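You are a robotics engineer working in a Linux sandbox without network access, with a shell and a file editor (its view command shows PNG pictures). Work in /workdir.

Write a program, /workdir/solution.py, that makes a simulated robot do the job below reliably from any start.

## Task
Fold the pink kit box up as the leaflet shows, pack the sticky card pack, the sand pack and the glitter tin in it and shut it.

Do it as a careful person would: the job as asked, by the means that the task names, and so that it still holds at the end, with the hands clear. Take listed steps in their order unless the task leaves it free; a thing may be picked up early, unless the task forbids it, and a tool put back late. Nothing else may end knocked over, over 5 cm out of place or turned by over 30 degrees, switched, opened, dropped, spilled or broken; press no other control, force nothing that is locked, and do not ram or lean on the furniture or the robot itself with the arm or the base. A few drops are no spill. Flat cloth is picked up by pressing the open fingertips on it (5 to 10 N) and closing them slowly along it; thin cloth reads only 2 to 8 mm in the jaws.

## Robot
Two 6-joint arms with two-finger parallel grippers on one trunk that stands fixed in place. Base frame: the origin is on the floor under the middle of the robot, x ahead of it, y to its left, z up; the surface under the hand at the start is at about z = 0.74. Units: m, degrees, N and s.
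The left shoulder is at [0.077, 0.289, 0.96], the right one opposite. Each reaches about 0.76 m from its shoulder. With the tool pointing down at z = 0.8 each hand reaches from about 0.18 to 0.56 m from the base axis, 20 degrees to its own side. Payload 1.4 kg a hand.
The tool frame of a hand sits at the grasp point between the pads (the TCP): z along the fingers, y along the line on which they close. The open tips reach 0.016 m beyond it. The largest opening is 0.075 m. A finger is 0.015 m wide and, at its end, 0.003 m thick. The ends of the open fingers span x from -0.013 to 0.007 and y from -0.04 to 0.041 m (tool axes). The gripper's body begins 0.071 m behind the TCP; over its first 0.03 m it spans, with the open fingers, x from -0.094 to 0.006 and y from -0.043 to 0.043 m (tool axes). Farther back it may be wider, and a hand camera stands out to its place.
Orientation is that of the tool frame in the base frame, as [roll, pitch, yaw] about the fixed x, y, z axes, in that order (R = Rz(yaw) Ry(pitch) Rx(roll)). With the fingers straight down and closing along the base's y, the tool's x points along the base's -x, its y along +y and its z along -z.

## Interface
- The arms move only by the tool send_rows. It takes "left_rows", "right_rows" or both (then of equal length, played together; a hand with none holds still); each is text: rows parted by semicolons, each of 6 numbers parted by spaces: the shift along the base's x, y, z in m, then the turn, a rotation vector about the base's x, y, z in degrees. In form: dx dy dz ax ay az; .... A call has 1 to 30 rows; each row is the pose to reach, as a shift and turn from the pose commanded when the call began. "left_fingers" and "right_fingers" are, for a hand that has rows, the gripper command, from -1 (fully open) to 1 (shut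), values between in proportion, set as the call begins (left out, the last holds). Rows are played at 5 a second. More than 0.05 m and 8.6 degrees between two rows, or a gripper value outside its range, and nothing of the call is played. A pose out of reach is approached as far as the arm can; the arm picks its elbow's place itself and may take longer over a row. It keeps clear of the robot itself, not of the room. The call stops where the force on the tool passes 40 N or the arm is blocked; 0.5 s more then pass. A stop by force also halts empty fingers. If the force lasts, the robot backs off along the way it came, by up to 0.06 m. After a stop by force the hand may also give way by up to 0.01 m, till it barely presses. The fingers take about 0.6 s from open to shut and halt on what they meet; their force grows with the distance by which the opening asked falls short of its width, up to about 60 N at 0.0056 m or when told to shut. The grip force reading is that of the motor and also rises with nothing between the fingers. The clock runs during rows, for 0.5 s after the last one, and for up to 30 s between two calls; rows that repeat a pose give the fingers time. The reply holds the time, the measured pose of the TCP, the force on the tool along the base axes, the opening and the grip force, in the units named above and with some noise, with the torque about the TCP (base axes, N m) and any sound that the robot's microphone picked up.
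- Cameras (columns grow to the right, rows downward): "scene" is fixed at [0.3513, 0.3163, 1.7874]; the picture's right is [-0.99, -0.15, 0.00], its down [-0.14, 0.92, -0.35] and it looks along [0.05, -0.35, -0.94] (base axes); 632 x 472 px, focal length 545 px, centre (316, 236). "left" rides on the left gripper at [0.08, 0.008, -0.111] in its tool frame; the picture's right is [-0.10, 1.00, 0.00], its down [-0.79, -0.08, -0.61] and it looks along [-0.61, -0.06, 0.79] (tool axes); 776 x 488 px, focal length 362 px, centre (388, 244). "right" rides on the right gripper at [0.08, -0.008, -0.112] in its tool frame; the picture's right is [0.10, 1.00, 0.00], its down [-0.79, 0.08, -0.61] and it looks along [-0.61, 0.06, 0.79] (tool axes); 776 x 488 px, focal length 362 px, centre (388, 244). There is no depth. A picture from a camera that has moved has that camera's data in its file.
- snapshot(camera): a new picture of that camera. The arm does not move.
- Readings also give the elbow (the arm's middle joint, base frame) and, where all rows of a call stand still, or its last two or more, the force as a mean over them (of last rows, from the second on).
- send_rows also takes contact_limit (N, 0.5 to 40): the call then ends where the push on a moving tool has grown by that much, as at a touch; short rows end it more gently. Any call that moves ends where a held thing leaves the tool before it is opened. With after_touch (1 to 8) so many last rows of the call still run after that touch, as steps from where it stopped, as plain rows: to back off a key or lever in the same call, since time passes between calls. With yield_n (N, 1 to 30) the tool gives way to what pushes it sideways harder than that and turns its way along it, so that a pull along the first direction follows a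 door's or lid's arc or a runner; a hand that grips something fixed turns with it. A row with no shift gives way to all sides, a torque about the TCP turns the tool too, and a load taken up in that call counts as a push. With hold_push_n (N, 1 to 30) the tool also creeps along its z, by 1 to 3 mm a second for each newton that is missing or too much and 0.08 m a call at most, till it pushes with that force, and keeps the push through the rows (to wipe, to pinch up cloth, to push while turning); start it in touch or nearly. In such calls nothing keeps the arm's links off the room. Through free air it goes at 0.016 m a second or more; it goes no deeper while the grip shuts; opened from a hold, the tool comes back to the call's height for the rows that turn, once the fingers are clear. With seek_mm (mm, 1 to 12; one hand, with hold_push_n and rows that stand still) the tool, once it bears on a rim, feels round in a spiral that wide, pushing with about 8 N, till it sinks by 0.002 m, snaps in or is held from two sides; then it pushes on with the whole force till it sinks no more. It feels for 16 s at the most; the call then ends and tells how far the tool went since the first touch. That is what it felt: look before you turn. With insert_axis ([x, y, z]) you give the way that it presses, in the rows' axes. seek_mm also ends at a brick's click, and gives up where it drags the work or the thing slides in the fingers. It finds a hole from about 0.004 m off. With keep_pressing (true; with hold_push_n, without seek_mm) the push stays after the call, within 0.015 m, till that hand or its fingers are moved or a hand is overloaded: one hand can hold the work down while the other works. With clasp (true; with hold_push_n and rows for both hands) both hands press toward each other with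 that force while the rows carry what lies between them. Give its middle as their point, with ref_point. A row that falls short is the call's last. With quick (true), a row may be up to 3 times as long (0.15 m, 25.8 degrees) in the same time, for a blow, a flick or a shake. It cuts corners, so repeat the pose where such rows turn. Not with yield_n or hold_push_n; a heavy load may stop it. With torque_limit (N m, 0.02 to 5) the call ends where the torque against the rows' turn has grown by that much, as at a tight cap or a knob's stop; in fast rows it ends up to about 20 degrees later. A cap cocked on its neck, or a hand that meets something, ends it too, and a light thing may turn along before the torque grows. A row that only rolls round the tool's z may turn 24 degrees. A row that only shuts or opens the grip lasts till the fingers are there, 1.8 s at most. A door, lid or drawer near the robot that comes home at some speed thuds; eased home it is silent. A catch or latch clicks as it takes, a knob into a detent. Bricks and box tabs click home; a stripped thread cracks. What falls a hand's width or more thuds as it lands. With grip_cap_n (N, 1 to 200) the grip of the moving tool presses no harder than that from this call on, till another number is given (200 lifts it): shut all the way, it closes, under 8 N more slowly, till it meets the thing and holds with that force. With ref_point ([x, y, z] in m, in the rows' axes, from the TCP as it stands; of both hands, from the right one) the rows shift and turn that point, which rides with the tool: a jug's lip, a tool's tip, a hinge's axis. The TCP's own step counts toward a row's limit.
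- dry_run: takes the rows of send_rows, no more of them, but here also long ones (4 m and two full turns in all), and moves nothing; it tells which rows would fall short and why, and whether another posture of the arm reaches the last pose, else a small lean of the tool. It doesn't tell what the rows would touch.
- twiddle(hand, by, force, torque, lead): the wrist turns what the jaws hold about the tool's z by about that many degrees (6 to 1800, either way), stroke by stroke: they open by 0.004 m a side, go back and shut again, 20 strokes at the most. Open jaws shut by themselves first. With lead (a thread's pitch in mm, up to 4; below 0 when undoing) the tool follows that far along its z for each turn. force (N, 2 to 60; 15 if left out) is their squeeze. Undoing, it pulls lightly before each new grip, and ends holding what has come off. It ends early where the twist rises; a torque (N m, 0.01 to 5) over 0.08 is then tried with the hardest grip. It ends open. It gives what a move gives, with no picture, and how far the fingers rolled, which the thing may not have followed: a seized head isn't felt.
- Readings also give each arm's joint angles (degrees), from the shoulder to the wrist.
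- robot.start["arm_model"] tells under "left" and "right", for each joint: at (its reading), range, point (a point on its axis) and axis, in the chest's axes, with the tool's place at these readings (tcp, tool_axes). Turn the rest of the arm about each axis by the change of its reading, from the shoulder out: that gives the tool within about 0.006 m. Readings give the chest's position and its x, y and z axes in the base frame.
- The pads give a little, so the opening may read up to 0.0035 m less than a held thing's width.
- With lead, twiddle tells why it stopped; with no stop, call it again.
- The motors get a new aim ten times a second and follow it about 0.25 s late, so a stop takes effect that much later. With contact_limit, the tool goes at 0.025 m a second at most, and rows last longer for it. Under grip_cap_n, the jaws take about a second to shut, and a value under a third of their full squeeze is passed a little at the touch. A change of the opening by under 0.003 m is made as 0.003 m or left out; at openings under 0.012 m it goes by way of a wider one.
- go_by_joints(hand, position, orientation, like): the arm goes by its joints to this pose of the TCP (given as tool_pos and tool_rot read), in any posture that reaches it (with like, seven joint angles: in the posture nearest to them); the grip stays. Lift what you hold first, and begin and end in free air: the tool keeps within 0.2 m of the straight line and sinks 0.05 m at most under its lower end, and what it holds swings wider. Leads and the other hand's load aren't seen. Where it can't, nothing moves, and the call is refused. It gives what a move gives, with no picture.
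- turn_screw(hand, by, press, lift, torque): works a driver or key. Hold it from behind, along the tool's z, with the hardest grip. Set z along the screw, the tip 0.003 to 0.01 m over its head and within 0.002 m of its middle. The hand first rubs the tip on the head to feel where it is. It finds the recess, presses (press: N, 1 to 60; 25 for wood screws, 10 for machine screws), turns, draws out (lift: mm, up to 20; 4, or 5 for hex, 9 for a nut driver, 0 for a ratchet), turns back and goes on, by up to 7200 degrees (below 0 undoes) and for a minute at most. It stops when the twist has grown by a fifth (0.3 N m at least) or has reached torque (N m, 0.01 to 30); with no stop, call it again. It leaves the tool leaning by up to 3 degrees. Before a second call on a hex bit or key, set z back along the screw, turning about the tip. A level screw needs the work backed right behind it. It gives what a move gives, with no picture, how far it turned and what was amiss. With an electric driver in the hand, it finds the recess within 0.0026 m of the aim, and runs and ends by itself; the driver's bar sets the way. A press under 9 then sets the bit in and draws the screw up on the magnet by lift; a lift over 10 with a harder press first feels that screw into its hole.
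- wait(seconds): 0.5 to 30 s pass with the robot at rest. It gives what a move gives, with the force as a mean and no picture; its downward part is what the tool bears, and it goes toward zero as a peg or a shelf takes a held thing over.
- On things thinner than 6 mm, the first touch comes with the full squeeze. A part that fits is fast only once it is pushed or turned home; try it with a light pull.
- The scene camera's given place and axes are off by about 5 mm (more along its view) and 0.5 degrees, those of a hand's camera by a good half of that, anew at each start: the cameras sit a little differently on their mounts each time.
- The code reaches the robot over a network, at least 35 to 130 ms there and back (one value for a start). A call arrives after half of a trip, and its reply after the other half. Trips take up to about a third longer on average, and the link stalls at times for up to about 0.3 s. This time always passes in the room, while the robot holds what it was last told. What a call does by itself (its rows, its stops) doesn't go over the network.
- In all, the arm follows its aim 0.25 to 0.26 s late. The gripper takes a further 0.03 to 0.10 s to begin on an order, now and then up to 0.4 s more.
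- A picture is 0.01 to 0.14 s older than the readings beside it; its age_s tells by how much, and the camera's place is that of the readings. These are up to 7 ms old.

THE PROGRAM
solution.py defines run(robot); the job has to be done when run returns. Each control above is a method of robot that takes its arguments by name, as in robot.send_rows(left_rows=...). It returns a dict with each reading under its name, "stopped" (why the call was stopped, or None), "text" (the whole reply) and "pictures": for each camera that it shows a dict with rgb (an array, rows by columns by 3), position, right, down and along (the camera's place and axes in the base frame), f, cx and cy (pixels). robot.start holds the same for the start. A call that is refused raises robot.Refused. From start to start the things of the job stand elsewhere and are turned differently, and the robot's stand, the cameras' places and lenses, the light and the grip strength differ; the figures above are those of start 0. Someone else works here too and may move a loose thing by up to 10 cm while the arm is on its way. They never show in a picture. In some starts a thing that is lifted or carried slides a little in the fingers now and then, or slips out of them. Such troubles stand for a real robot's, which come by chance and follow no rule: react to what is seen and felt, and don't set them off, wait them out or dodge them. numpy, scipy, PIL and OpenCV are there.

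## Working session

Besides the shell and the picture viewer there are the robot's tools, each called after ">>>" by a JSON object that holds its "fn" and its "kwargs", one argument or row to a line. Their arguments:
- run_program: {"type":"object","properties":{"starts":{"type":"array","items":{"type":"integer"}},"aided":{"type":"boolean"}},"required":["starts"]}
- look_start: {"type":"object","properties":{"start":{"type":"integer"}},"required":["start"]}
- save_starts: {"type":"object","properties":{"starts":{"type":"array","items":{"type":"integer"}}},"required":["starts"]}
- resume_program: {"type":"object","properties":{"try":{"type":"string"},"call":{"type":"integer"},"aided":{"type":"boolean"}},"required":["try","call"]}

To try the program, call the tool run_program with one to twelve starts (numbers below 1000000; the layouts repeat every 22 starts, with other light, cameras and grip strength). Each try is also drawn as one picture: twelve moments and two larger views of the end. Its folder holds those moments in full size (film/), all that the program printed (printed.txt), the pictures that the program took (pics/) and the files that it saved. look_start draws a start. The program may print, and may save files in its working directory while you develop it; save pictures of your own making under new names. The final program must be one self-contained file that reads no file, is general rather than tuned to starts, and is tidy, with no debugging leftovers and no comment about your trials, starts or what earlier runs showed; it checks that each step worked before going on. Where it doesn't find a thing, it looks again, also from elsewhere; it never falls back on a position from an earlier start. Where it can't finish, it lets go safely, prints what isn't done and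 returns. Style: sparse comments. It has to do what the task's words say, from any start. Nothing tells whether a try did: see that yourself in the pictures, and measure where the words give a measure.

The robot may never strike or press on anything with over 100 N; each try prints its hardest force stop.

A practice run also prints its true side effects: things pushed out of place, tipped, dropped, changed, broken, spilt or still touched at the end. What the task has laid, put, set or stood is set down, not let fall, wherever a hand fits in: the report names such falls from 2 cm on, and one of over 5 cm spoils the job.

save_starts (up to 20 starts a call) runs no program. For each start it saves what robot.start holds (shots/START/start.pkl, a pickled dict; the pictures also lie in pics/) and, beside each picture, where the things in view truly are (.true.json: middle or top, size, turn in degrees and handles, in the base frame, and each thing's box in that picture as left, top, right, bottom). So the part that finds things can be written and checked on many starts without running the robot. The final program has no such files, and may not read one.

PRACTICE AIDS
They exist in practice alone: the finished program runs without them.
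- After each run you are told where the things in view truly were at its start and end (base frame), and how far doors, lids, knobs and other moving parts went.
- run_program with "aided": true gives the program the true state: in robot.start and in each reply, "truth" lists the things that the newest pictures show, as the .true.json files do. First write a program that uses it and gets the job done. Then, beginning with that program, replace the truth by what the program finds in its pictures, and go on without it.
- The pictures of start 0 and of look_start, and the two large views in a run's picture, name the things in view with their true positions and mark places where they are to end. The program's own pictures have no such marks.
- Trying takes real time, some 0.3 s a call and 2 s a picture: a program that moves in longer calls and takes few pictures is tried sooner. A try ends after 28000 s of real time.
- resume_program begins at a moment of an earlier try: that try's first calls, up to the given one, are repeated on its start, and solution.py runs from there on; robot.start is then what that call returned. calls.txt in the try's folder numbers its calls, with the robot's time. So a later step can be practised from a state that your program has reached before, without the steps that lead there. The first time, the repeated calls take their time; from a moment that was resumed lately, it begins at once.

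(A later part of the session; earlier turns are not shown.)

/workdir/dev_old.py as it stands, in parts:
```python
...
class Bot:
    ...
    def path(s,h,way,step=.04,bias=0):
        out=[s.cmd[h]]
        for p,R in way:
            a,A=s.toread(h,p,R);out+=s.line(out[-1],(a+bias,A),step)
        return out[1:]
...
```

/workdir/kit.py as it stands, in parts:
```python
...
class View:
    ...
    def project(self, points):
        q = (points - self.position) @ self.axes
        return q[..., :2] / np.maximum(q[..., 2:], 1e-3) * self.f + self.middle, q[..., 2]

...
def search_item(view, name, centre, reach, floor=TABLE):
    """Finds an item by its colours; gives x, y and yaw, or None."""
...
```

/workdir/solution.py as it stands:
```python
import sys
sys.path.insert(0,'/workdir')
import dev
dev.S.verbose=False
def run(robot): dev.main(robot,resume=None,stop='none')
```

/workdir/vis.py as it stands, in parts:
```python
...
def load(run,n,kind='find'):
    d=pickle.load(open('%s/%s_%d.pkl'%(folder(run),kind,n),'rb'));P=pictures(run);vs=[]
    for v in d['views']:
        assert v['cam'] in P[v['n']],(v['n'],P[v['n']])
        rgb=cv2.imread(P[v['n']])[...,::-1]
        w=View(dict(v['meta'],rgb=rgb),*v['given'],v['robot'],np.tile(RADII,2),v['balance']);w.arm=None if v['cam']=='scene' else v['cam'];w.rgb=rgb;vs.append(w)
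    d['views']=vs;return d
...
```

```bash
cd /workdir; ls; wc -l src/*.py; cat r.sh; cat build.py; cat tmp/sp.py
```

```text
__pycache__
blank.py
build.py
core.py
dev.py
dev_old.py
dev_v2.py
feas.py
film.py
kin.py
kit.py
mock.py
model.py
o.sh
old
pics
poses.py
r.sh
runs
shots
sm.py
solution.py
src
start0
steps.py
tmp
tools_m.py
vis.py
x.sh
   475 src/a_arm.py
   146 src/b_box.py
   258 src/c_eye.py
   163 src/d_poses.py
   146 src/e_sight.py
   206 src/f_bench.py
   540 src/g_fold.py
   268 src/h_pack.py
  2202 total
#!/bin/bash
# r.sh run call [stop] [verbose] : write the dev stub
cd /workdir; python3 build.py
if [ "$1" = "-" ]; then R=None; else R="('$1',$2)"; fi
cat > solution.py <<X
import sys
sys.path.insert(0,'/workdir')
import dev
dev.S.verbose=${4:-False}
def run(robot): dev.main(robot,resume=$R,stop='${3:-none}')
X
import glob,sys
def text(): return ''.join(open(f).read() for f in sorted(glob.glob('/workdir/src/[a-z]_*.py')))
if __name__=='__main__':
    open('/workdir/kit.py','w').write(text())
    if 'final' in sys.argv: open('/workdir/solution.py','w').write(text())
import sys
sys.path.insert(0,'/workdir')
from vis import *
d=load(sys.argv[1],int(sys.argv[2]),'spot');v=d['views'][0]
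im=np.clip(v.rgb[...,::-1]*1.3,0,255).astype('u1');im[v.free<.5]//=2
t=d['truth'].get(d['name'])
if t: cv2.circle(im,tuple(int(x) for x in v.project(np.array(t['centre']))[0]),25,(0,255,0),1)
cv2.imwrite('/workdir/tmp/a.png',cv2.resize(im,None,fx=1.4,fy=1.4))
print(d['name'],search_item(v,d['name'],np.array(d['centre']),d['reach']),t and t['centre'])
```

```bash
cd /workdir; cat src/c_eye.py
```

```text
PINK = .112
# The items: length, width, height, the height of their coloured side, and their print as colour patches.
SAND, CARDS, TIN = 'sand pack', 'sticky card pack', 'glitter tin'
ITEMS = {
    SAND: ((88, 40, 18), 18, (-.17, .3), [(0, 0, 88, 40, (0, .03))] + [
        (x, -7, 11.5, 20, tint) for x, tint in zip(np.linspace(-34, 34, 6), (
            (.36, -.06), (.05, -.3), (-.3, -.1), (-.12, .27), (.14, .08), (.2, -.2)))]),
    CARDS: ((76, 52, 16), 16, (0, -.22), [(0, 0, 76, 52, (0, -.22))]),
    TIN: ((37, 37, 19), 5, (-.33, -.17), [(0, 0, 37, 37, (-.33, -.17))])}


class View:
    """A picture with its camera's pose, balanced on the table's colour, and with the robot masked out."""

    def __init__(self, picture, position, axes, robot, radii, balance=None):
        self.f, self.middle = picture['f'], np.array([picture['cx'], picture['cy']]) - .5
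        self.position, self.axes = self.given = position, axes
        rgb = cv2.GaussianBlur(np.asarray(picture['rgb'], 'f4'), (0, 0), .6) + 6
        self.light = rgb.sum(-1)
        self.free = np.ones(self.light.shape, 'f4')
        for at, depth, r in zip(*self.project(robot), radii):
            if depth > r and norm(at) < 5000:
                stretch = np.hypot(1, min(norm(at - self.middle) / self.f, 1.3))
                cv2.circle(self.free, tuple(int(v) for v in at), int(self.f * (r + .002) * stretch / depth + 3), 0, -1)
        self.balance = self.table_colour(rgb) if balance is None else balance
        rgb = rgb / self.balance.astype('f4')
        rgb /= rgb.sum(-1, keepdims=True) + .12
        self.pink = rgb @ np.array([1, -1.6, .6], 'f4') / PINK
        self.tint = rgb @ np.array([[1, -.5], [-1, -.5], [0, 1]], 'f4')

    def table_colour(self, rgb):
        spots = self.project(np.array(list(product(np.linspace(.27, .68, 60), np.linspace(-.4, .4, 90), [TABLE]))))[0]
        colours = self.read(rgb, spots[None])[0][self.read(self.free, spots[None])[0] > .99]
        if len(colours) < 50:
            return np.array([170., 160, 145])
        pink = colours @ [1, -1.6, .6] / colours.sum(1)
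        return np.median(colours[pink <= np.percentile(pink, 10) + .04], 0)

    def project(self, points):
        q = (points - self.position) @ self.axes
        return q[..., :2] / np.maximum(q[..., 2:], 1e-3) * self.f + self.middle, q[..., 2]

    def rays(self, pixels):
        return np.c_[(pixels - self.middle) / self.f, np.ones(len(pixels))] @ self.axes.T

    @staticmethod
    def read(image, pixels):
        return cv2.remap(image, pixels.clip(-9, 9999).astype('f4'), None, cv2.INTER_LINEAR)

    def from_above(self, image, centre, half, pitch, z):
        """The image as it lies on a level plane, with rows along y and columns along x."""
        x, y = np.meshgrid(*[centre[k] + np.arange(-int(half[k] / pitch), int(half[k] / pitch) + 1) * pitch for k in (0, 1)])
        pixels = self.project(np.dstack([x, y, np.full(x.shape, z)]))[0]
        free = self.read(self.free, pixels)
        return self.read(image, pixels) * (free if image.ndim == 2 else free[..., None]), np.dstack([x, y])

    def shadow(self, points, z):
        """Where points are seen on a level plane."""
        return (self.position + (points - self.position) * ((z - self.position[2]) / np.minimum(
            points[:, 2] - self.position[2], -.02))[:, None])[:, :2]


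def paint(canvas, points, value):
    corners = np.round((points + canvas.shape[0] // 2) * 16).astype('i4')
    cv2.fillConvexPoly(canvas, cv2.convexHull(corners), value, shift=4)


def best_match(image, grid, templates, method):
    """The best score, place and key among the templates."""
    found = []
    for key, template in templates:
        h = template.shape[0] // 2
        scores = cv2.matchTemplate(cv2.copyMakeBorder(image, h, h, h, h, cv2.BORDER_CONSTANT), template, method)
        k = np.unravel_index(np.argmax(scores), scores.shape)
        found.append((scores[k], grid[k], key))
    return max(found, key=lambda match: match[0])


def search_box(view, box, reach, yaws):
    """Finds the box's pose by its pink shape."""
    pitch = .003
    image, grid = view.from_above(np.clip(2.5 * view.pink - 1, -1, 1), box.centre, (reach + .3, reach + .3), pitch, TABLE)

    def template(yaw):
        canvas = np.zeros((241, 241), 'f4')
        for outline in Box.lying(*box.centre[:2], yaw, box.angles).outlines():
            paint(canvas, (view.shadow(outline, TABLE) - box.centre[:2]) / pitch, 1)
        return canvas
    _, at, yaw = best_match(image, grid, [(yaw, template(yaw)) for yaw in yaws], cv2.TM_CCORR)
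    return Box.lying(*at, yaw, box.angles)


def footprint(name, x, y, yaw):
    length, width, _ = ITEMS[name][0]
    return patch_outline(name, 0, 0, length, width) @ rot_z(yaw).T / 1000 + [x, y, TABLE]


def patch_outline(name, x, y, length, width):
    if name == TIN:
        return np.array([(cos(a), sin(a), 0) for a in range(0, 360, 15)]) * length / 2
    return np.array([(x + a * length / 2, y + b * width / 2, 0) for a, b in ((1, 1), (-1, 1), (-1, -1), (1, -1))])


def search_item(view, name, centre, reach, floor=TABLE):
    """Finds an item by its colours; gives x, y and yaw, or None."""
    (length, width, height), skirt, side_tint, patches = ITEMS[name]
    z = floor + height / 1000
    tint = view.tint * (view.pink < .5)[..., None] if floor > TABLE and name != SAND else view.tint
    yaws = [0] if name == TIN else np.arange(0, 360 if name == SAND else 180, 10)

    def template(yaw, pitch):
        canvas = np.zeros((2 * int((np.hypot(length, width) / 2000 + .015) / pitch * 1.0) + 1,) * 2 + (2,), 'f4')
        fine = cv2.resize(canvas, None, fx=3, fy=3)
        top = footprint(name, *centre, yaw) + UP * (z - TABLE)
        paint(fine, (view.shadow(np.vstack([top, top - UP * skirt / 1000]), z) - centre) / pitch * 3, side_tint)
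        for *patch, colour in patches:
            paint(fine, (patch_outline(name, *patch) @ rot_z(yaw).T)[:, :2] / 1000 / pitch * 3, colour)
        return cv2.resize(fine, canvas.shape[:2], interpolation=cv2.INTER_AREA)
    for pitch in (.002, .001, .0006):
        image, grid = view.from_above(tint, centre, np.add(reach, (.06, .06)), pitch, z)
        templates = {yaw: template(yaw, pitch) for yaw in yaws}
        _, centre, yaw = best_match(image, grid, templates.items(), cv2.TM_CCORR)
        reach, yaws = .008, [0] if name == TIN else yaw + np.linspace(-1, 1, 9) * pitch * 4000
    model = templates[yaw]
    half = (model.shape[0] // 2 + .5) * pitch
    inside = norm(model) > .01
    seen, model = view.from_above(tint, centre, (half, half), pitch, z)[0][inside], model[inside]
    strength, likeness = np.sum(seen * model) / np.sum(model ** 2), np.sum(unit(seen.ravel()) * unit(model.ravel()))
    return (*centre, yaw) if strength > .33 and likeness > .72 else None


class Rims:
    """The rims of the panels that a view should show, where pink ends or a cut edge crosses it."""

    def __init__(self, box, view, chosen=slice(None)):
        p, R = box.places()
        panel, cut = RIM_PANEL[chosen], RIM_CUT[chosen]
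        point = p[panel] + (R[panel] @ RIM_POINT[chosen, :, None])[..., 0]
        out, up = (R[panel] @ RIM_OUT[chosen, :, None])[..., 0], R[panel][..., 2]
        pixel, depth = view.project(point)
        along, outwards, upwards = (view.project(point + v * .0012)[0] - pixel for v in (np.cross(up, out), out, up))
        normal = unit(along)[:, ::-1] * [1, -1]
        normal *= np.where(dot(outwards, normal) < 0, -1, 1)[:, None]
        half = abs(dot(upwards, normal))
        band = cut & (dot(view.position - point, out) > 0)
        inner = np.where(band, -half, half)
        probes = np.vstack([pixel + normal * s[:, None] for s in (inner.clip(max=0) - 2, half + 2.5, 0 * half)])
        before, beyond, through = np.split(box.hit(view.position, view.rays(probes)), 3, 1)
        before, beyond = np.isfinite(before).any(0), np.isfinite(beyond).any(0)
        through[panel, np.arange(len(panel))] = np.inf
        use = (depth > .04) & (through.min(0) > depth - .002) & (view.read(view.free, pixel[None])[0] > .99)
        use &= (before != beyond) | (before & band & (half > .45))
        use &= norm(along) > .3 * view.f * .0012 / depth.clip(.01)
        thin = before & beyond & (half < 1.2)
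        self.view = view
        self.panel, self.point, self.pixel, self.normal = panel[use], point[use], pixel[use], normal[use]
        self.drops, self.rises = before[use, None], beyond[use, None]
        self.inner, self.outer = np.where(thin, -1.2, inner)[use, None], np.where(thin, 1.2, half)[use, None]
        slope = np.c_[self.normal, -dot(self.normal, self.pixel - view.middle) / view.f]
        self.slope = slope @ view.axes.T * view.f / depth[use, None]

    def response(self, shifts):
        """How much each rim's pattern is seen at each shift across it."""
        if not len(self.pixel):
            return np.zeros((0, len(shifts)))

        def at(image, offset):
            return self.view.read(image, self.pixel[:, None] + self.normal[:, None] * (offset + shifts)[..., None])
        pink, free = self.view.pink, self.view.free
        drop = (at(pink, self.inner - 1.2) - at(pink, self.inner + 1.2)).clip(0, 1)
        rise = (at(pink, self.outer + 1.2) - at(pink, self.outer - 1.2)).clip(0, 1)
        both = np.sqrt(drop * rise) * 1.3
        seen = at(free, self.inner - 1.2) * at(free, self.outer + 1.2) > .99
        return np.where(self.drops & self.rises, both, np.where(self.drops, drop, rise)) * seen

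    def offsets(self, reach):
        shifts = np.arange(-np.ceil(reach.max(initial=3)) - 2, reach.max(initial=3) + 2.1, .5)
        response = self.response(shifts)
        k = np.argmax(response * np.exp(-.5 * (shifts / reach[:, None]) ** 4), 1)
        peak = response[np.arange(len(k)), k]
        weight = (response - .6 * peak[:, None]).clip(0) * (abs(shifts - shifts[k, None]) < 2.3)
        return weight @ shifts / (weight.sum(1) + 1e-9), (peak > .2) & (abs(shifts[k]) < reach * 1.3)

    def matched(self, within=1.5):
        return self.response(np.arange(-within, within + .1, .75)).max(1, initial=0) > .2

    def rates(self, box):
        """Pixels for each mm and degree of the box, of its creases and of the camera."""
        def turning(centre):
            return np.cross(self.point - centre, self.slope) * np.pi / 180
        p, R = box.places()
        creases = [turning(p[k] + R[k] @ crease / 1000) @ R[k] @ np.cross(way, UP)
                   for k, (_, crease, way, _) in enumerate(PANELS.values()) if k]
        return (np.c_[self.slope / 1000, turning(box.centre), np.transpose(creases) * MOVES[self.panel]],
                -np.c_[self.slope / 1000, turning(self.view.position)])


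def fit_box(guess, views, box_sd, view_sd, rounds=8):
    """Fits the box and the cameras to the rims in the views; gives the box, the changes and their information."""
    sd = np.concatenate([box_sd] + list(view_sd))
    for view in views:
        view.position, view.axes = view.given
    x, box, size = np.zeros(len(sd)), guess, len(box_sd)
    for k in range(rounds):
        rows, misses, weights = [], [], []
        for n, view in enumerate(views):
            rims = Rims(box, view)
            J = np.zeros((len(rims.pixel), len(sd)))
            J[:, :size], J[:, size + 6 * n:size + 6 * n + 6] = rims.rates(box)
            reach = np.maximum(np.minimum(2.2 * norm(J * sd), 45) * .62 ** k, 2.5)
            offset, found = rims.offsets(reach)
            rows, misses, weights = rows + [J[found]], misses + [offset[found]], weights + [reach[found]]
        J, miss, scale = np.vstack(rows), np.concatenate(misses), np.maximum(np.concatenate(weights) / 5, .7)
        step = np.zeros(len(sd))
        for loose in (4, 2, 1, 1):
            weight = 1 / (1 + ((miss - J @ step) / scale / loose) ** 2) / (2 * scale) ** 2
            information = J.T @ (J * weight[:, None])
            step = np.linalg.solve(information + np.diag(sd ** -2), J.T @ (weight * miss) - x / sd ** 2)
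        x += step
        box = Box(guess.centre + x[:3] / 1000, turn(x[3:6]) @ guess.R,
                  {name: guess.angles[name] + change for name, change in zip(CREASES, x[6:size])})
        for view, change in zip(views, x[size:].reshape(-1, 6)):
            view.position, view.axes = view.given[0] + change[:3] / 1000, turn(change[3:]) @ view.given[1]
    return box, x, information


def agreement(box, views):
    """For each panel, how many of its rim points the views should show, and how many they do."""
    shown, matched = np.zeros((2, len(PANELS)))
    for view in views:
        rims = Rims(box, view)
        shown += np.bincount(rims.panel, minlength=len(PANELS))
        matched += np.bincount(rims.panel, rims.matched(), len(PANELS))
    return shown, matched


def search_crease(box, views, crease, angles):
    chosen = MOVES[RIM_PANEL, CREASES.index(crease)]

    def score(angle):
        return sum(np.sum(Rims(box.bent({crease: angle}), view, chosen).matched(2.25) - .45) for view in views)
    return box.bent({crease: max(angles, key=score)})


def finger_tips(views, expected):
    """The pixels of the open fingers' tips, which stay dark in all the views."""
    light = np.max([view.light for view in views], 0)
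    tips = []
    for u, v in np.round(expected).astype(int):
        patch = cv2.resize(light[v - 30:v + 45, u - 35:u + 35], None, fx=4, fy=4, interpolation=cv2.INTER_CUBIC)
        dark = patch < (np.percentile(patch, 4) + np.percentile(patch[:140], 40)) / 2
        _, labels, stats, _ = cv2.connectedComponentsWithStats(dark.astype('u1'))
        rows, columns = np.nonzero(labels == 1 + np.argmax(stats[1:, 4]))
        end = rows < rows.min() + 24
        tips.append((np.array([columns[end].mean(), rows[end].mean()]) - 1.5) / 4 + [u - 35, v - 30])
    return np.array(tips)
```

```bash
cd /workdir; cat src/h_pack.py; cat vis.py
```

```text
# Where the items wait, well clear of the table's edges, and their places in the box: x and y in mm, and their turn.
WAITING = list(product((.375, .43, .485, .54, .595), (.385, -.455)))
SLOTS = {SAND: (40, 6, 90), CARDS: (-25, -16, 0), TIN: (-26, 38, 0)}


def holding(place, spin, lean, tilt=0):
    """The fingers round an item that lies at x, y, its yaw and its floor."""
    x, y, yaw, floor = place
    return Aim([x, y, floor + .0045 + .003 * abs(sin(lean)) + .028 * abs(sin(tilt))],
               rot_z(yaw + spin) @ rot_x(tilt) @ rot_y(lean) @ frame(-UP, X))


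def item_balls(name, place):
    """Balls of the item's height that fill it."""
    length, width, height = ITEMS[name][0]
    reach = np.subtract([length, width], height) / (2.8 if name == TIN else 2)
    points = np.array(list(product(np.linspace(-1, 1, 6) * reach[0], np.linspace(-1, 1, 4) * reach[1], [height / 2])))
    return points @ rot_z(place[2]).T / 1000 + [*place[:2], place[3]]


class Job(Folder):
    """Moves the items, and takes the steps in their order."""

    def spot(self, name, view, centre, reach):
        """Looks for an item on the table and in the box."""
        for floor in (TABLE, TABLE + CARD / 1000):
            found = search_item(view, name, np.array(centre), reach, floor)
            if found:
                inside = np.all(abs(self.box.local(np.r_[found[:2], floor])[:2]) < (76, 69))
                self.items[name] = (*found, TABLE + inside * CARD / 1000)
                self.link.far = max(FAR, *[place[0] + .06 for place in self.items.values()])
                return True
        return False

    def peer(self, at, arms):
        """A hand's picture of a place on the table."""
        target, options = np.r_[at[:2], TABLE], []
        for arm, distance, tilt, azimuth, roll in product(arms, (.24, .3), (0, 15, 30), (0, -60, 60, 180), (0, -50, 50, -100, 100)):
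            aim = watching(arm.hand, target, distance, leaning(arm.hand, target, tilt, azimuth, roll))
            ease = arm.ease([aim], 75, self.other(arm).body(), 0)
            if ease > 0:
                room_left = np.min(self.box.distance(arm.posed(aim, 75)[1]) - RADII)
                options.append((min(ease, 12, 400 * room_left) - tilt / 8 - 30 * distance - abs(roll) / 40, arm, aim))
        if not options:
            raise Failed('no hand can look there')
        _, arm, aim = best(options)
        self.go(arm, aim, 75)
        arm.settle()
        return self.sight.view(arm)

    def nearest(self, at):
        return self.left if at[1] > -.05 else self.right

    def locate(self, name):
        """Finds an item, from close by if it was seen before, else from all sides; ends with a close look."""
        for _ in range(2):
            if name in self.items:
                at = self.items.pop(name)
                if self.spot(name, self.peer(at, [self.nearest(at)]), at[:2], .12) and norm(np.subtract(self.items[name], at)[:2]) < .06:
                    return
            if name not in self.items:
                self.search(name)
        if name not in self.items:
            raise Failed('the %s isn\'t seen' % name)

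    def search(self, name):
        for arm in self.arms:
            self.go(arm, self.aside(arm))
        if self.spot(name, self.sight.view(), (.44, 0), (.26, .56)):
            return
        for at in product((.35, .52), (.3, 0, -.3, .48, -.5)):
            with suppress(Failed):
                view = self.peer(at, [self.nearest(at)])
                self.go(view.arm, self.aside(view.arm))
                if self.spot(name, view, at, .16):
                    return

    def clearance(self, name, points, radii):
        """How far these balls keep from the box and the other items."""
        gaps = [np.min(cdist(points, item_balls(other, place)) - radii[:, None]) - .009
                for other, place in self.items.items() if other != name]
        return min(gaps + [np.min(self.box.distance(points) - radii) if self.angle('left side') > 30 else 1])

    def item_route(self, name, arm, grasp, goal):
        """Places that carry the item to its goal as low as it can go, with their merit."""
        start, found = np.array(self.items[name]), (-np.inf, None)
        vias = [(start + goal)[:2] / 2] + [self.box.at((x, y, 0))[:2] for x, y in product((145, -145), (30, 120))]
        for via, pace in product(vias, (1, .4, 2.5)):
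            legs = np.cumsum([0, norm(via - start[:2]), norm(goal[:2] - via)])
            merit, route = -15 * legs[2], []
            for t in np.linspace(0, 1, int(legs[2] / .025 + abs(goal[2] - start[2]) / 20) + 3):
                place = np.array([*(np.interp(t * legs[2], legs, each) for each in zip(start, via, goal)),
                                  start[2] + (goal[2] - start[2]) * t ** pace, TABLE])
                for lift in (.03, .062, .1, .14, .18, None):
                    if lift is None or merit - 100 * lift < found[0]:
                        break
                    aim = holding(place + [0, 0, 0, lift], *grasp)
                    if arm.ease([aim], ITEMS[name][0][1], least=0) > 0 and self.clearance(
                            name, np.vstack([arm.posed(aim, ITEMS[name][0][1])[1], item_balls(name, place + [0, 0, 0, lift])]),
                            np.r_[RADII, [.009] * 24]) > .009:
                        route.append(place + [0, 0, 0, lift])
                        break
                if not route or norm(route[-1][:3] - place[:3]) > 0:
                    break
            else:
                route = np.array(route)
                route[:, 3] = np.max([np.r_[route[1:, 3], 0], route[:, 3], np.r_[0, route[:-1, 3]]], 0)
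                found = best([found, (merit - 100 * (route[:, 3].max() - TABLE), route)])
        return found

    def transfer_plan(self, name, goals):
        """The best hand, grasp and route that take the item to one of the goals."""
        place, width = self.items[name], ITEMS[name][0][1]
        options = []
        for arm, spin, lean, tilt in product(
                self.arms, range(0, 360, 30 if name == TIN else 180), (0, 12, 24, 36, 48, -12), (0, 10, -10)):
            pick = holding(place, spin, lean, tilt)
            ease = min(arm.ease([pick, pick.lifted(35)], width + 18, least=0), 12)
            if ease <= 0:
                continue
            ease = min(ease, 8 + 1000 * self.clearance(name, arm.posed(pick, width + 14)[1], RADII))
            for merit, (x, y, yaw, floor) in goals:
                for change in np.arange(-270, 271, 30) if yaw is None else (yaw - place[2]) % 180 + np.array([-360, -180, 0, 180]):
                    goal = np.array([x, y, place[2] + change, floor])
                    put = holding(goal, spin, lean)
                    value = merit - abs(lean) / 8 - abs(tilt) / 2 - abs(change) / 50
                    if abs(change) <= 270 and (end := arm.ease([put, put.lifted(60)], width, least=0)) > 0:
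                        end = min(end, 8 + 1000 * self.clearance(name, arm.posed(put, width + 7)[1], RADII))
                        options.append((value + min(ease, end), arm, (spin, lean), tilt, goal))
        for _, arm, grasp, tilt, goal in ranked(options)[:12]:
            route = self.item_route(name, arm, grasp, goal)[1]
            if route is not None:
                return arm, grasp, tilt, goal, route
        return None

    def transfer(self, name, arm, grasp, tilt, goal, route):
        width, place = ITEMS[name][0][1], self.items[name]
        self.rest(self.other(arm))
        self.go(arm, holding(route[0], *grasp, tilt).lifted(15), min(75, width + 24))
        arm.settle()
        if self.spot(name, self.sight.view(arm), place[:2], .12):
            seen = np.array(self.items[name])
            seen[2] = place[2] + (name != TIN) * wrap(2 * (seen[2] - place[2])) / 2
            if norm((seen - place)[:2]) > .02 or abs(seen[2] - place[2]) > 12:
                raise Failed('the %s has been moved' % name)
            place = seen
        elif place[3] == TABLE:
            raise Failed('the %s has gone from its place' % name)
        pick = holding(place, *grasp, tilt)
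        arm.move(pick.lifted(26), grip=min(75, width + 18))
        arm.settle()
        arm.move(pick, step=.012)
        arm.grip(0, grip_cap_n=14)
        self.pinch(arm, width - 6, width + 5)
        try:
            arm.move(pick.lifted(15), *[holding(each, *grasp) for each in route], step=.03, holding=True)
        finally:
            self.items[name] = (*arm.where()[:2], goal[2], goal[3])
        put = holding(goal, *grasp)
        arm.settle()
        arm.move(put.lifted(8), step=.015, holding=True)
        arm.settle()
        arm.move(put.lifted(-1), step=.004)
        arm.grip(width + 7, grip_cap_n=200)
        arm.move(put.lifted(60))
        self.items[name] = tuple(goal)

    def in_the_way(self):
        return [name for name in ITEMS if name not in self.items
                or ZONE[0, 1] - .06 < self.items[name][1] < ZONE[1, 1] + .06]

    def park(self, name):
        here, others = self.items[name][:2], [place[:2] for other, place in self.items.items() if other != name]
        plan = self.transfer_plan(name, [
            (-10 * norm(np.subtract(at, here)) - 25 * at[0], (*at, None, TABLE)) for at in WAITING
            if at[1] * here[1] > -.02 and all(norm(np.subtract(at, each)) > .1 for each in others)])
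        if plan is None:
            return self.draw(name)
        self.transfer(name, *plan)

    def draw(self, name):
        """Slides an item that no hand can grip towards the middle of a hand's reach, under a fingertip."""
        x, y, yaw, floor = self.items[name]
        arm, top = self.nearest((x, y)), np.array([x, y, floor + ITEMS[name][0][2] / 1000])
        way = unit([.42 - x, .36 * SIDE[arm.hand] - y, 0])
        ease, axes = self.dragging(arm, [top, top + way * .09], (0, -50, 50, -100, 100))
        if ease < -4 or floor > TABLE:
            raise Failed('no hand can take the %s' % name)
        self.go(arm, Aim(top, axes).lifted(50), 0)
        start = self.land(arm, Aim(top, axes))
        arm.move(start.pressing(6), start.moved(way * .09, 3 * way - 6 * UP), start.moved(way * .09), step=.012)
        arm.move(arm.aim.lifted(50))
        self.items[name] = (*(top + way * .07)[:2], yaw, floor)

    def clear_table(self):
        name = self.in_the_way()[0]
        self.locate(name)
        if name in self.in_the_way():
            self.park(name)

    def unpacked(self):
        def packed(name):
            corners = self.box.local(footprint(name, *self.items[name][:3]))[:, :2]
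            return np.all(corners > (-69, -52)) and np.all(corners < (69, 66))
        return [name for name in SLOTS if name not in self.items or not packed(name)]

    def pack(self):
        name = self.unpacked()[0]
        self.bring(MIDDLE)
        self.locate(name)
        x, y, yaw = SLOTS[name]
        plan = self.transfer_plan(name, [(0, (*self.box.at((x, y, 0))[:2], None if name == TIN else self.box.yaw() + yaw,
                                              TABLE + CARD / 1000))])
        if plan is None:
            return self.park(name)
        self.transfer(name, *plan)
        self.inspect()
        self.locate(name)

    def steps(self):
        """Each step: what it does, what is left of it, and how many tries it has."""
        return [
            ('put the items out of the way', self.clear_table, self.in_the_way, 9),
            ('fold the sides', self.fold_sides, self.open_sides, 9),
            ('fold the ears', self.fold_ears, self.open_ears, 9),
            ('roll the front wall in', self.fold_front, lambda: not self.front_locked(), 9),
            ('press its tabs home', self.press_tabs, lambda: not self.tabs_home(), 4),
            ('raise the back wall', self.raise_back, lambda: self.angle('back wall') < 20, 3),
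            ('fold the wings', self.fold_wings, self.open_wings, 6),
            ('fold the flap', self.fold_flap, lambda: self.angle('lid flap') < 55, 3),
            ('pack the items', self.pack, self.unpacked, 9),
            ('shut the lid', self.shut, lambda: not self.tucked(), 4),
            ('press the lid home', self.press_lid, lambda: not self.pressed or self.lid_gap() > 6, 3)]

    def attempt(self, step):
        try:
            step()
        except Exception as trouble:
            print('Trouble:', trouble)
            self.let_go()
        with suppress(Failed):
            self.inspect()

    def work(self):
        """Gives the steps that aren't done."""
        steps = self.steps()
        for k, (_, step, left, tries) in enumerate(steps):
            for _ in range(tries):
                if left():
                    self.attempt(step)
            if left():
                return [name for name, *_ in steps[k:]]
        return []


def run(robot):
    job = Job(robot)
    left = [name for name, *_ in job.steps()]
    try:
        job.survey()
        left = job.work()
    except Exception as trouble:
        print('Stopped:', trouble)
        with suppress(robot.Refused):
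            job.let_go()
    print('Not done: ' + ', '.join(left) if left else 'The box is folded, packed and shut.')
import sys,pickle,glob,os,re
sys.path.insert(0,'/workdir')
from kit import *
np.set_printoptions(precision=1,suppress=True,linewidth=250)
def short(n): return ''.join(w[0] for w in n.split())
def folder(run): return glob.glob('/workdir/runs/%s*'%run)[0]
def pictures(run):
    R=folder(run);ns=[int(l.split()[0]) for l in open(R+'/calls.txt') if l.strip().endswith('snapshot')]
    fs=sorted([f for f in glob.glob(R+'/pics/*.png') if not os.path.basename(f).startswith('000')],key=lambda f:int(os.path.basename(f).split('_')[0]))
    return dict(zip(ns[::-1],fs[::-1]))
def load(run,n,kind='find'):
    d=pickle.load(open('%s/%s_%d.pkl'%(folder(run),kind,n),'rb'));P=pictures(run);vs=[]
    for v in d['views']:
        assert v['cam'] in P[v['n']],(v['n'],P[v['n']])
        rgb=cv2.imread(P[v['n']])[...,::-1]
        w=View(dict(v['meta'],rgb=rgb),*v['given'],v['robot'],np.tile(RADII,2),v['balance']);w.arm=None if v['cam']=='scene' else v['cam'];w.rgb=rgb;vs.append(w)
    d['views']=vs;return d
def true_angles(d): return {n:t['now'] for n,t in d['truth'].items() if n in CREASES}
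def draw(box,views,out='/workdir/tmp/a.png',scale=1.0,crop=True):
    ims=[]
    for v in views:
        k=2;im=cv2.resize(v.rgb[...,::-1],None,fx=k,fy=k,interpolation=cv2.INTER_CUBIC);im=np.clip(im*1.4,0,255).astype('u1');im[cv2.resize(v.free,None,fx=k,fy=k)<.5]//=2
        r=Rims(box,v)
        for p,m in zip(r.pixel,r.matched()): cv2.circle(im,tuple(int(x) for x in (p+.5)*k),2,(0,255,0) if m else (255,0,0),-1)
        if crop and len(r.pixel):
            a=np.maximum(r.pixel.min(0)*k-50,0).astype(int);b=(r.pixel.max(0)*k+50).astype(int);im=im[a[1]:b[1],a[0]:b[0]]
        ims.append(cv2.resize(im,None,fx=480*scale/im.shape[0],fy=480*scale/im.shape[0],interpolation=cv2.INTER_AREA))
    h=min(i.shape[0] for i in ims);cv2.imwrite(out,np.hstack([i[:h] for i in ims]))
def errs(box,d,tol=4):
    t=d['truth'].get('pink kit box');T=true_angles(d)
    if box is None: return 'NONE'
    return '%.2f %s %.1f '%(share(box,d['views']),(box.R.T@(box.centre-t['centre']-d['off'])*1000)[:2],wrap(box.yaw()-t['yaw']))+' '.join('%s=%.0f(%.0f)'%(short(n),box.angles[n],a) for n,a in T.items() if abs(box.angles[n]-a)>tol)
def refind(d,otherwise=None):
    for v in d['views']: v.position,v.axes=v.given
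    return Sight.find(d['guess'],d['views'],d.get('otherwise',[]) if otherwise is None else otherwise,d.get('fast',set()),d['moved'])
if __name__=='__main__':
    d=load(sys.argv[1],int(sys.argv[2]));b=refind(d);print(errs(b,d));draw(b or d['guess'],d['views'],scale=float(sys.argv[3]) if len(sys.argv)>3 else 1)
```

```bash
cd /workdir; ls runs/094_start61 | head -80; python3 tmp/sp.py 094_start61 67
```

```text
calls.txt
film
film.png
find_175.pkl
find_287.pkl
find_399.pkl
find_511.pkl
learn_11.pkl
learn_15.pkl
learn_19.pkl
learn_23.pkl
learn_27.pkl
learn_31.pkl
learn_35.pkl
learn_40.pkl
learn_44.pkl
learn_48.pkl
learn_51.pkl
learn_55.pkl
learn_58.pkl
learn_62.pkl
learn_7.pkl
out.txt
pics
printed.txt
solution.py
spot_102.pkl
spot_107.pkl
spot_112.pkl
spot_117.pkl
spot_120.pkl
spot_125.pkl
spot_130.pkl
spot_135.pkl
spot_140.pkl
spot_145.pkl
spot_150.pkl
spot_155.pkl
spot_160.pkl
spot_165.pkl
spot_170.pkl
spot_179.pkl
spot_184.pkl
spot_189.pkl
spot_194.pkl
spot_199.pkl
spot_204.pkl
spot_209.pkl
spot_214.pkl
spot_219.pkl
spot_224.pkl
spot_229.pkl
spot_232.pkl
spot_237.pkl
spot_242.pkl
spot_247.pkl
spot_252.pkl
spot_257.pkl
spot_262.pkl
spot_267.pkl
spot_272.pkl
spot_277.pkl
spot_282.pkl
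spot_291.pkl
spot_296.pkl
spot_301.pkl
spot_306.pkl
spot_311.pkl
spot_316.pkl
spot_321.pkl
spot_326.pkl
spot_331.pkl
spot_336.pkl
spot_341.pkl
spot_344.pkl
spot_349.pkl
spot_354.pkl
spot_359.pkl
spot_364.pkl
spot_369.pkl
sand pack None [0.451, 0.235, 0.749]
```

View /workdir/tmp/a.png

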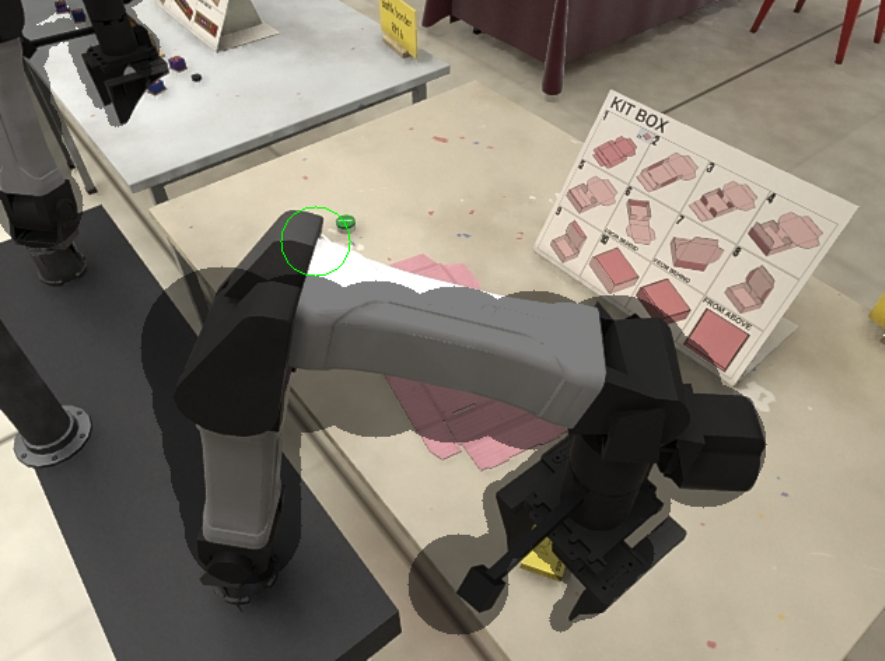

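```bash
cd /workdir; ls runs/094_start61 | grep spot | sort -t_ -k2 -n | head -20 | tr '\n' ' '; cat > tmp/spl.py <<'X'
import sys
sys.path.insert(0,'/workdir')
from vis import *
ims=[]
for n in sys.argv[2].split(','):
    d=load(sys.argv[1],int(n),'spot');v=d['views'][0]
    im=np.clip(v.rgb[...,::-1]*1.1,0,255).astype('u1');im[v.free<.5]//=2
    t=d['truth'].get(d['name'])
    if t: cv2.circle(im,tuple(int(x) for x in v.project(np.array(t['centre']))[0]),40,(0,255,0),1)
    ims.append(cv2.resize(im,(640,402)))
    print(n,d['name'],d['centre'],d['reach'],search_item(v,d['name'],np.array(d['centre']),d['reach']),t and t['centre'],v.balance)
while len(ims)%2: ims.append(ims[0]*0)
cv2.imwrite('/workdir/tmp/a.png',np.vstack([np.hstack(ims[i:i+2]) for i in range(0,len(ims),2)]))
X
python3 tmp/spl.py 094_start61 72,77,82,87
```

```text
spot_67.pkl spot_72.pkl spot_77.pkl spot_82.pkl spot_87.pkl spot_92.pkl spot_97.pkl spot_102.pkl spot_107.pkl spot_112.pkl spot_117.pkl spot_120.pkl spot_125.pkl spot_130.pkl spot_135.pkl spot_140.pkl spot_145.pkl spot_150.pkl spot_155.pkl spot_160.pkl 72 sand pack (0.35, 0.3) 0.16 None [0.451, 0.235, 0.749] [182.8 177.8 159.1]
77 sand pack (0.35, 0) 0.16 None [0.451, 0.235, 0.749] [182.8 177.8 159.1]
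82 sand pack (0.35, -0.3) 0.16 None [0.451, 0.235, 0.749] [178.7 174.1 156.5]
87 sand pack (0.35, 0.48) 0.16 None [0.451, 0.235, 0.749] [182.8 177.8 159.1]
```

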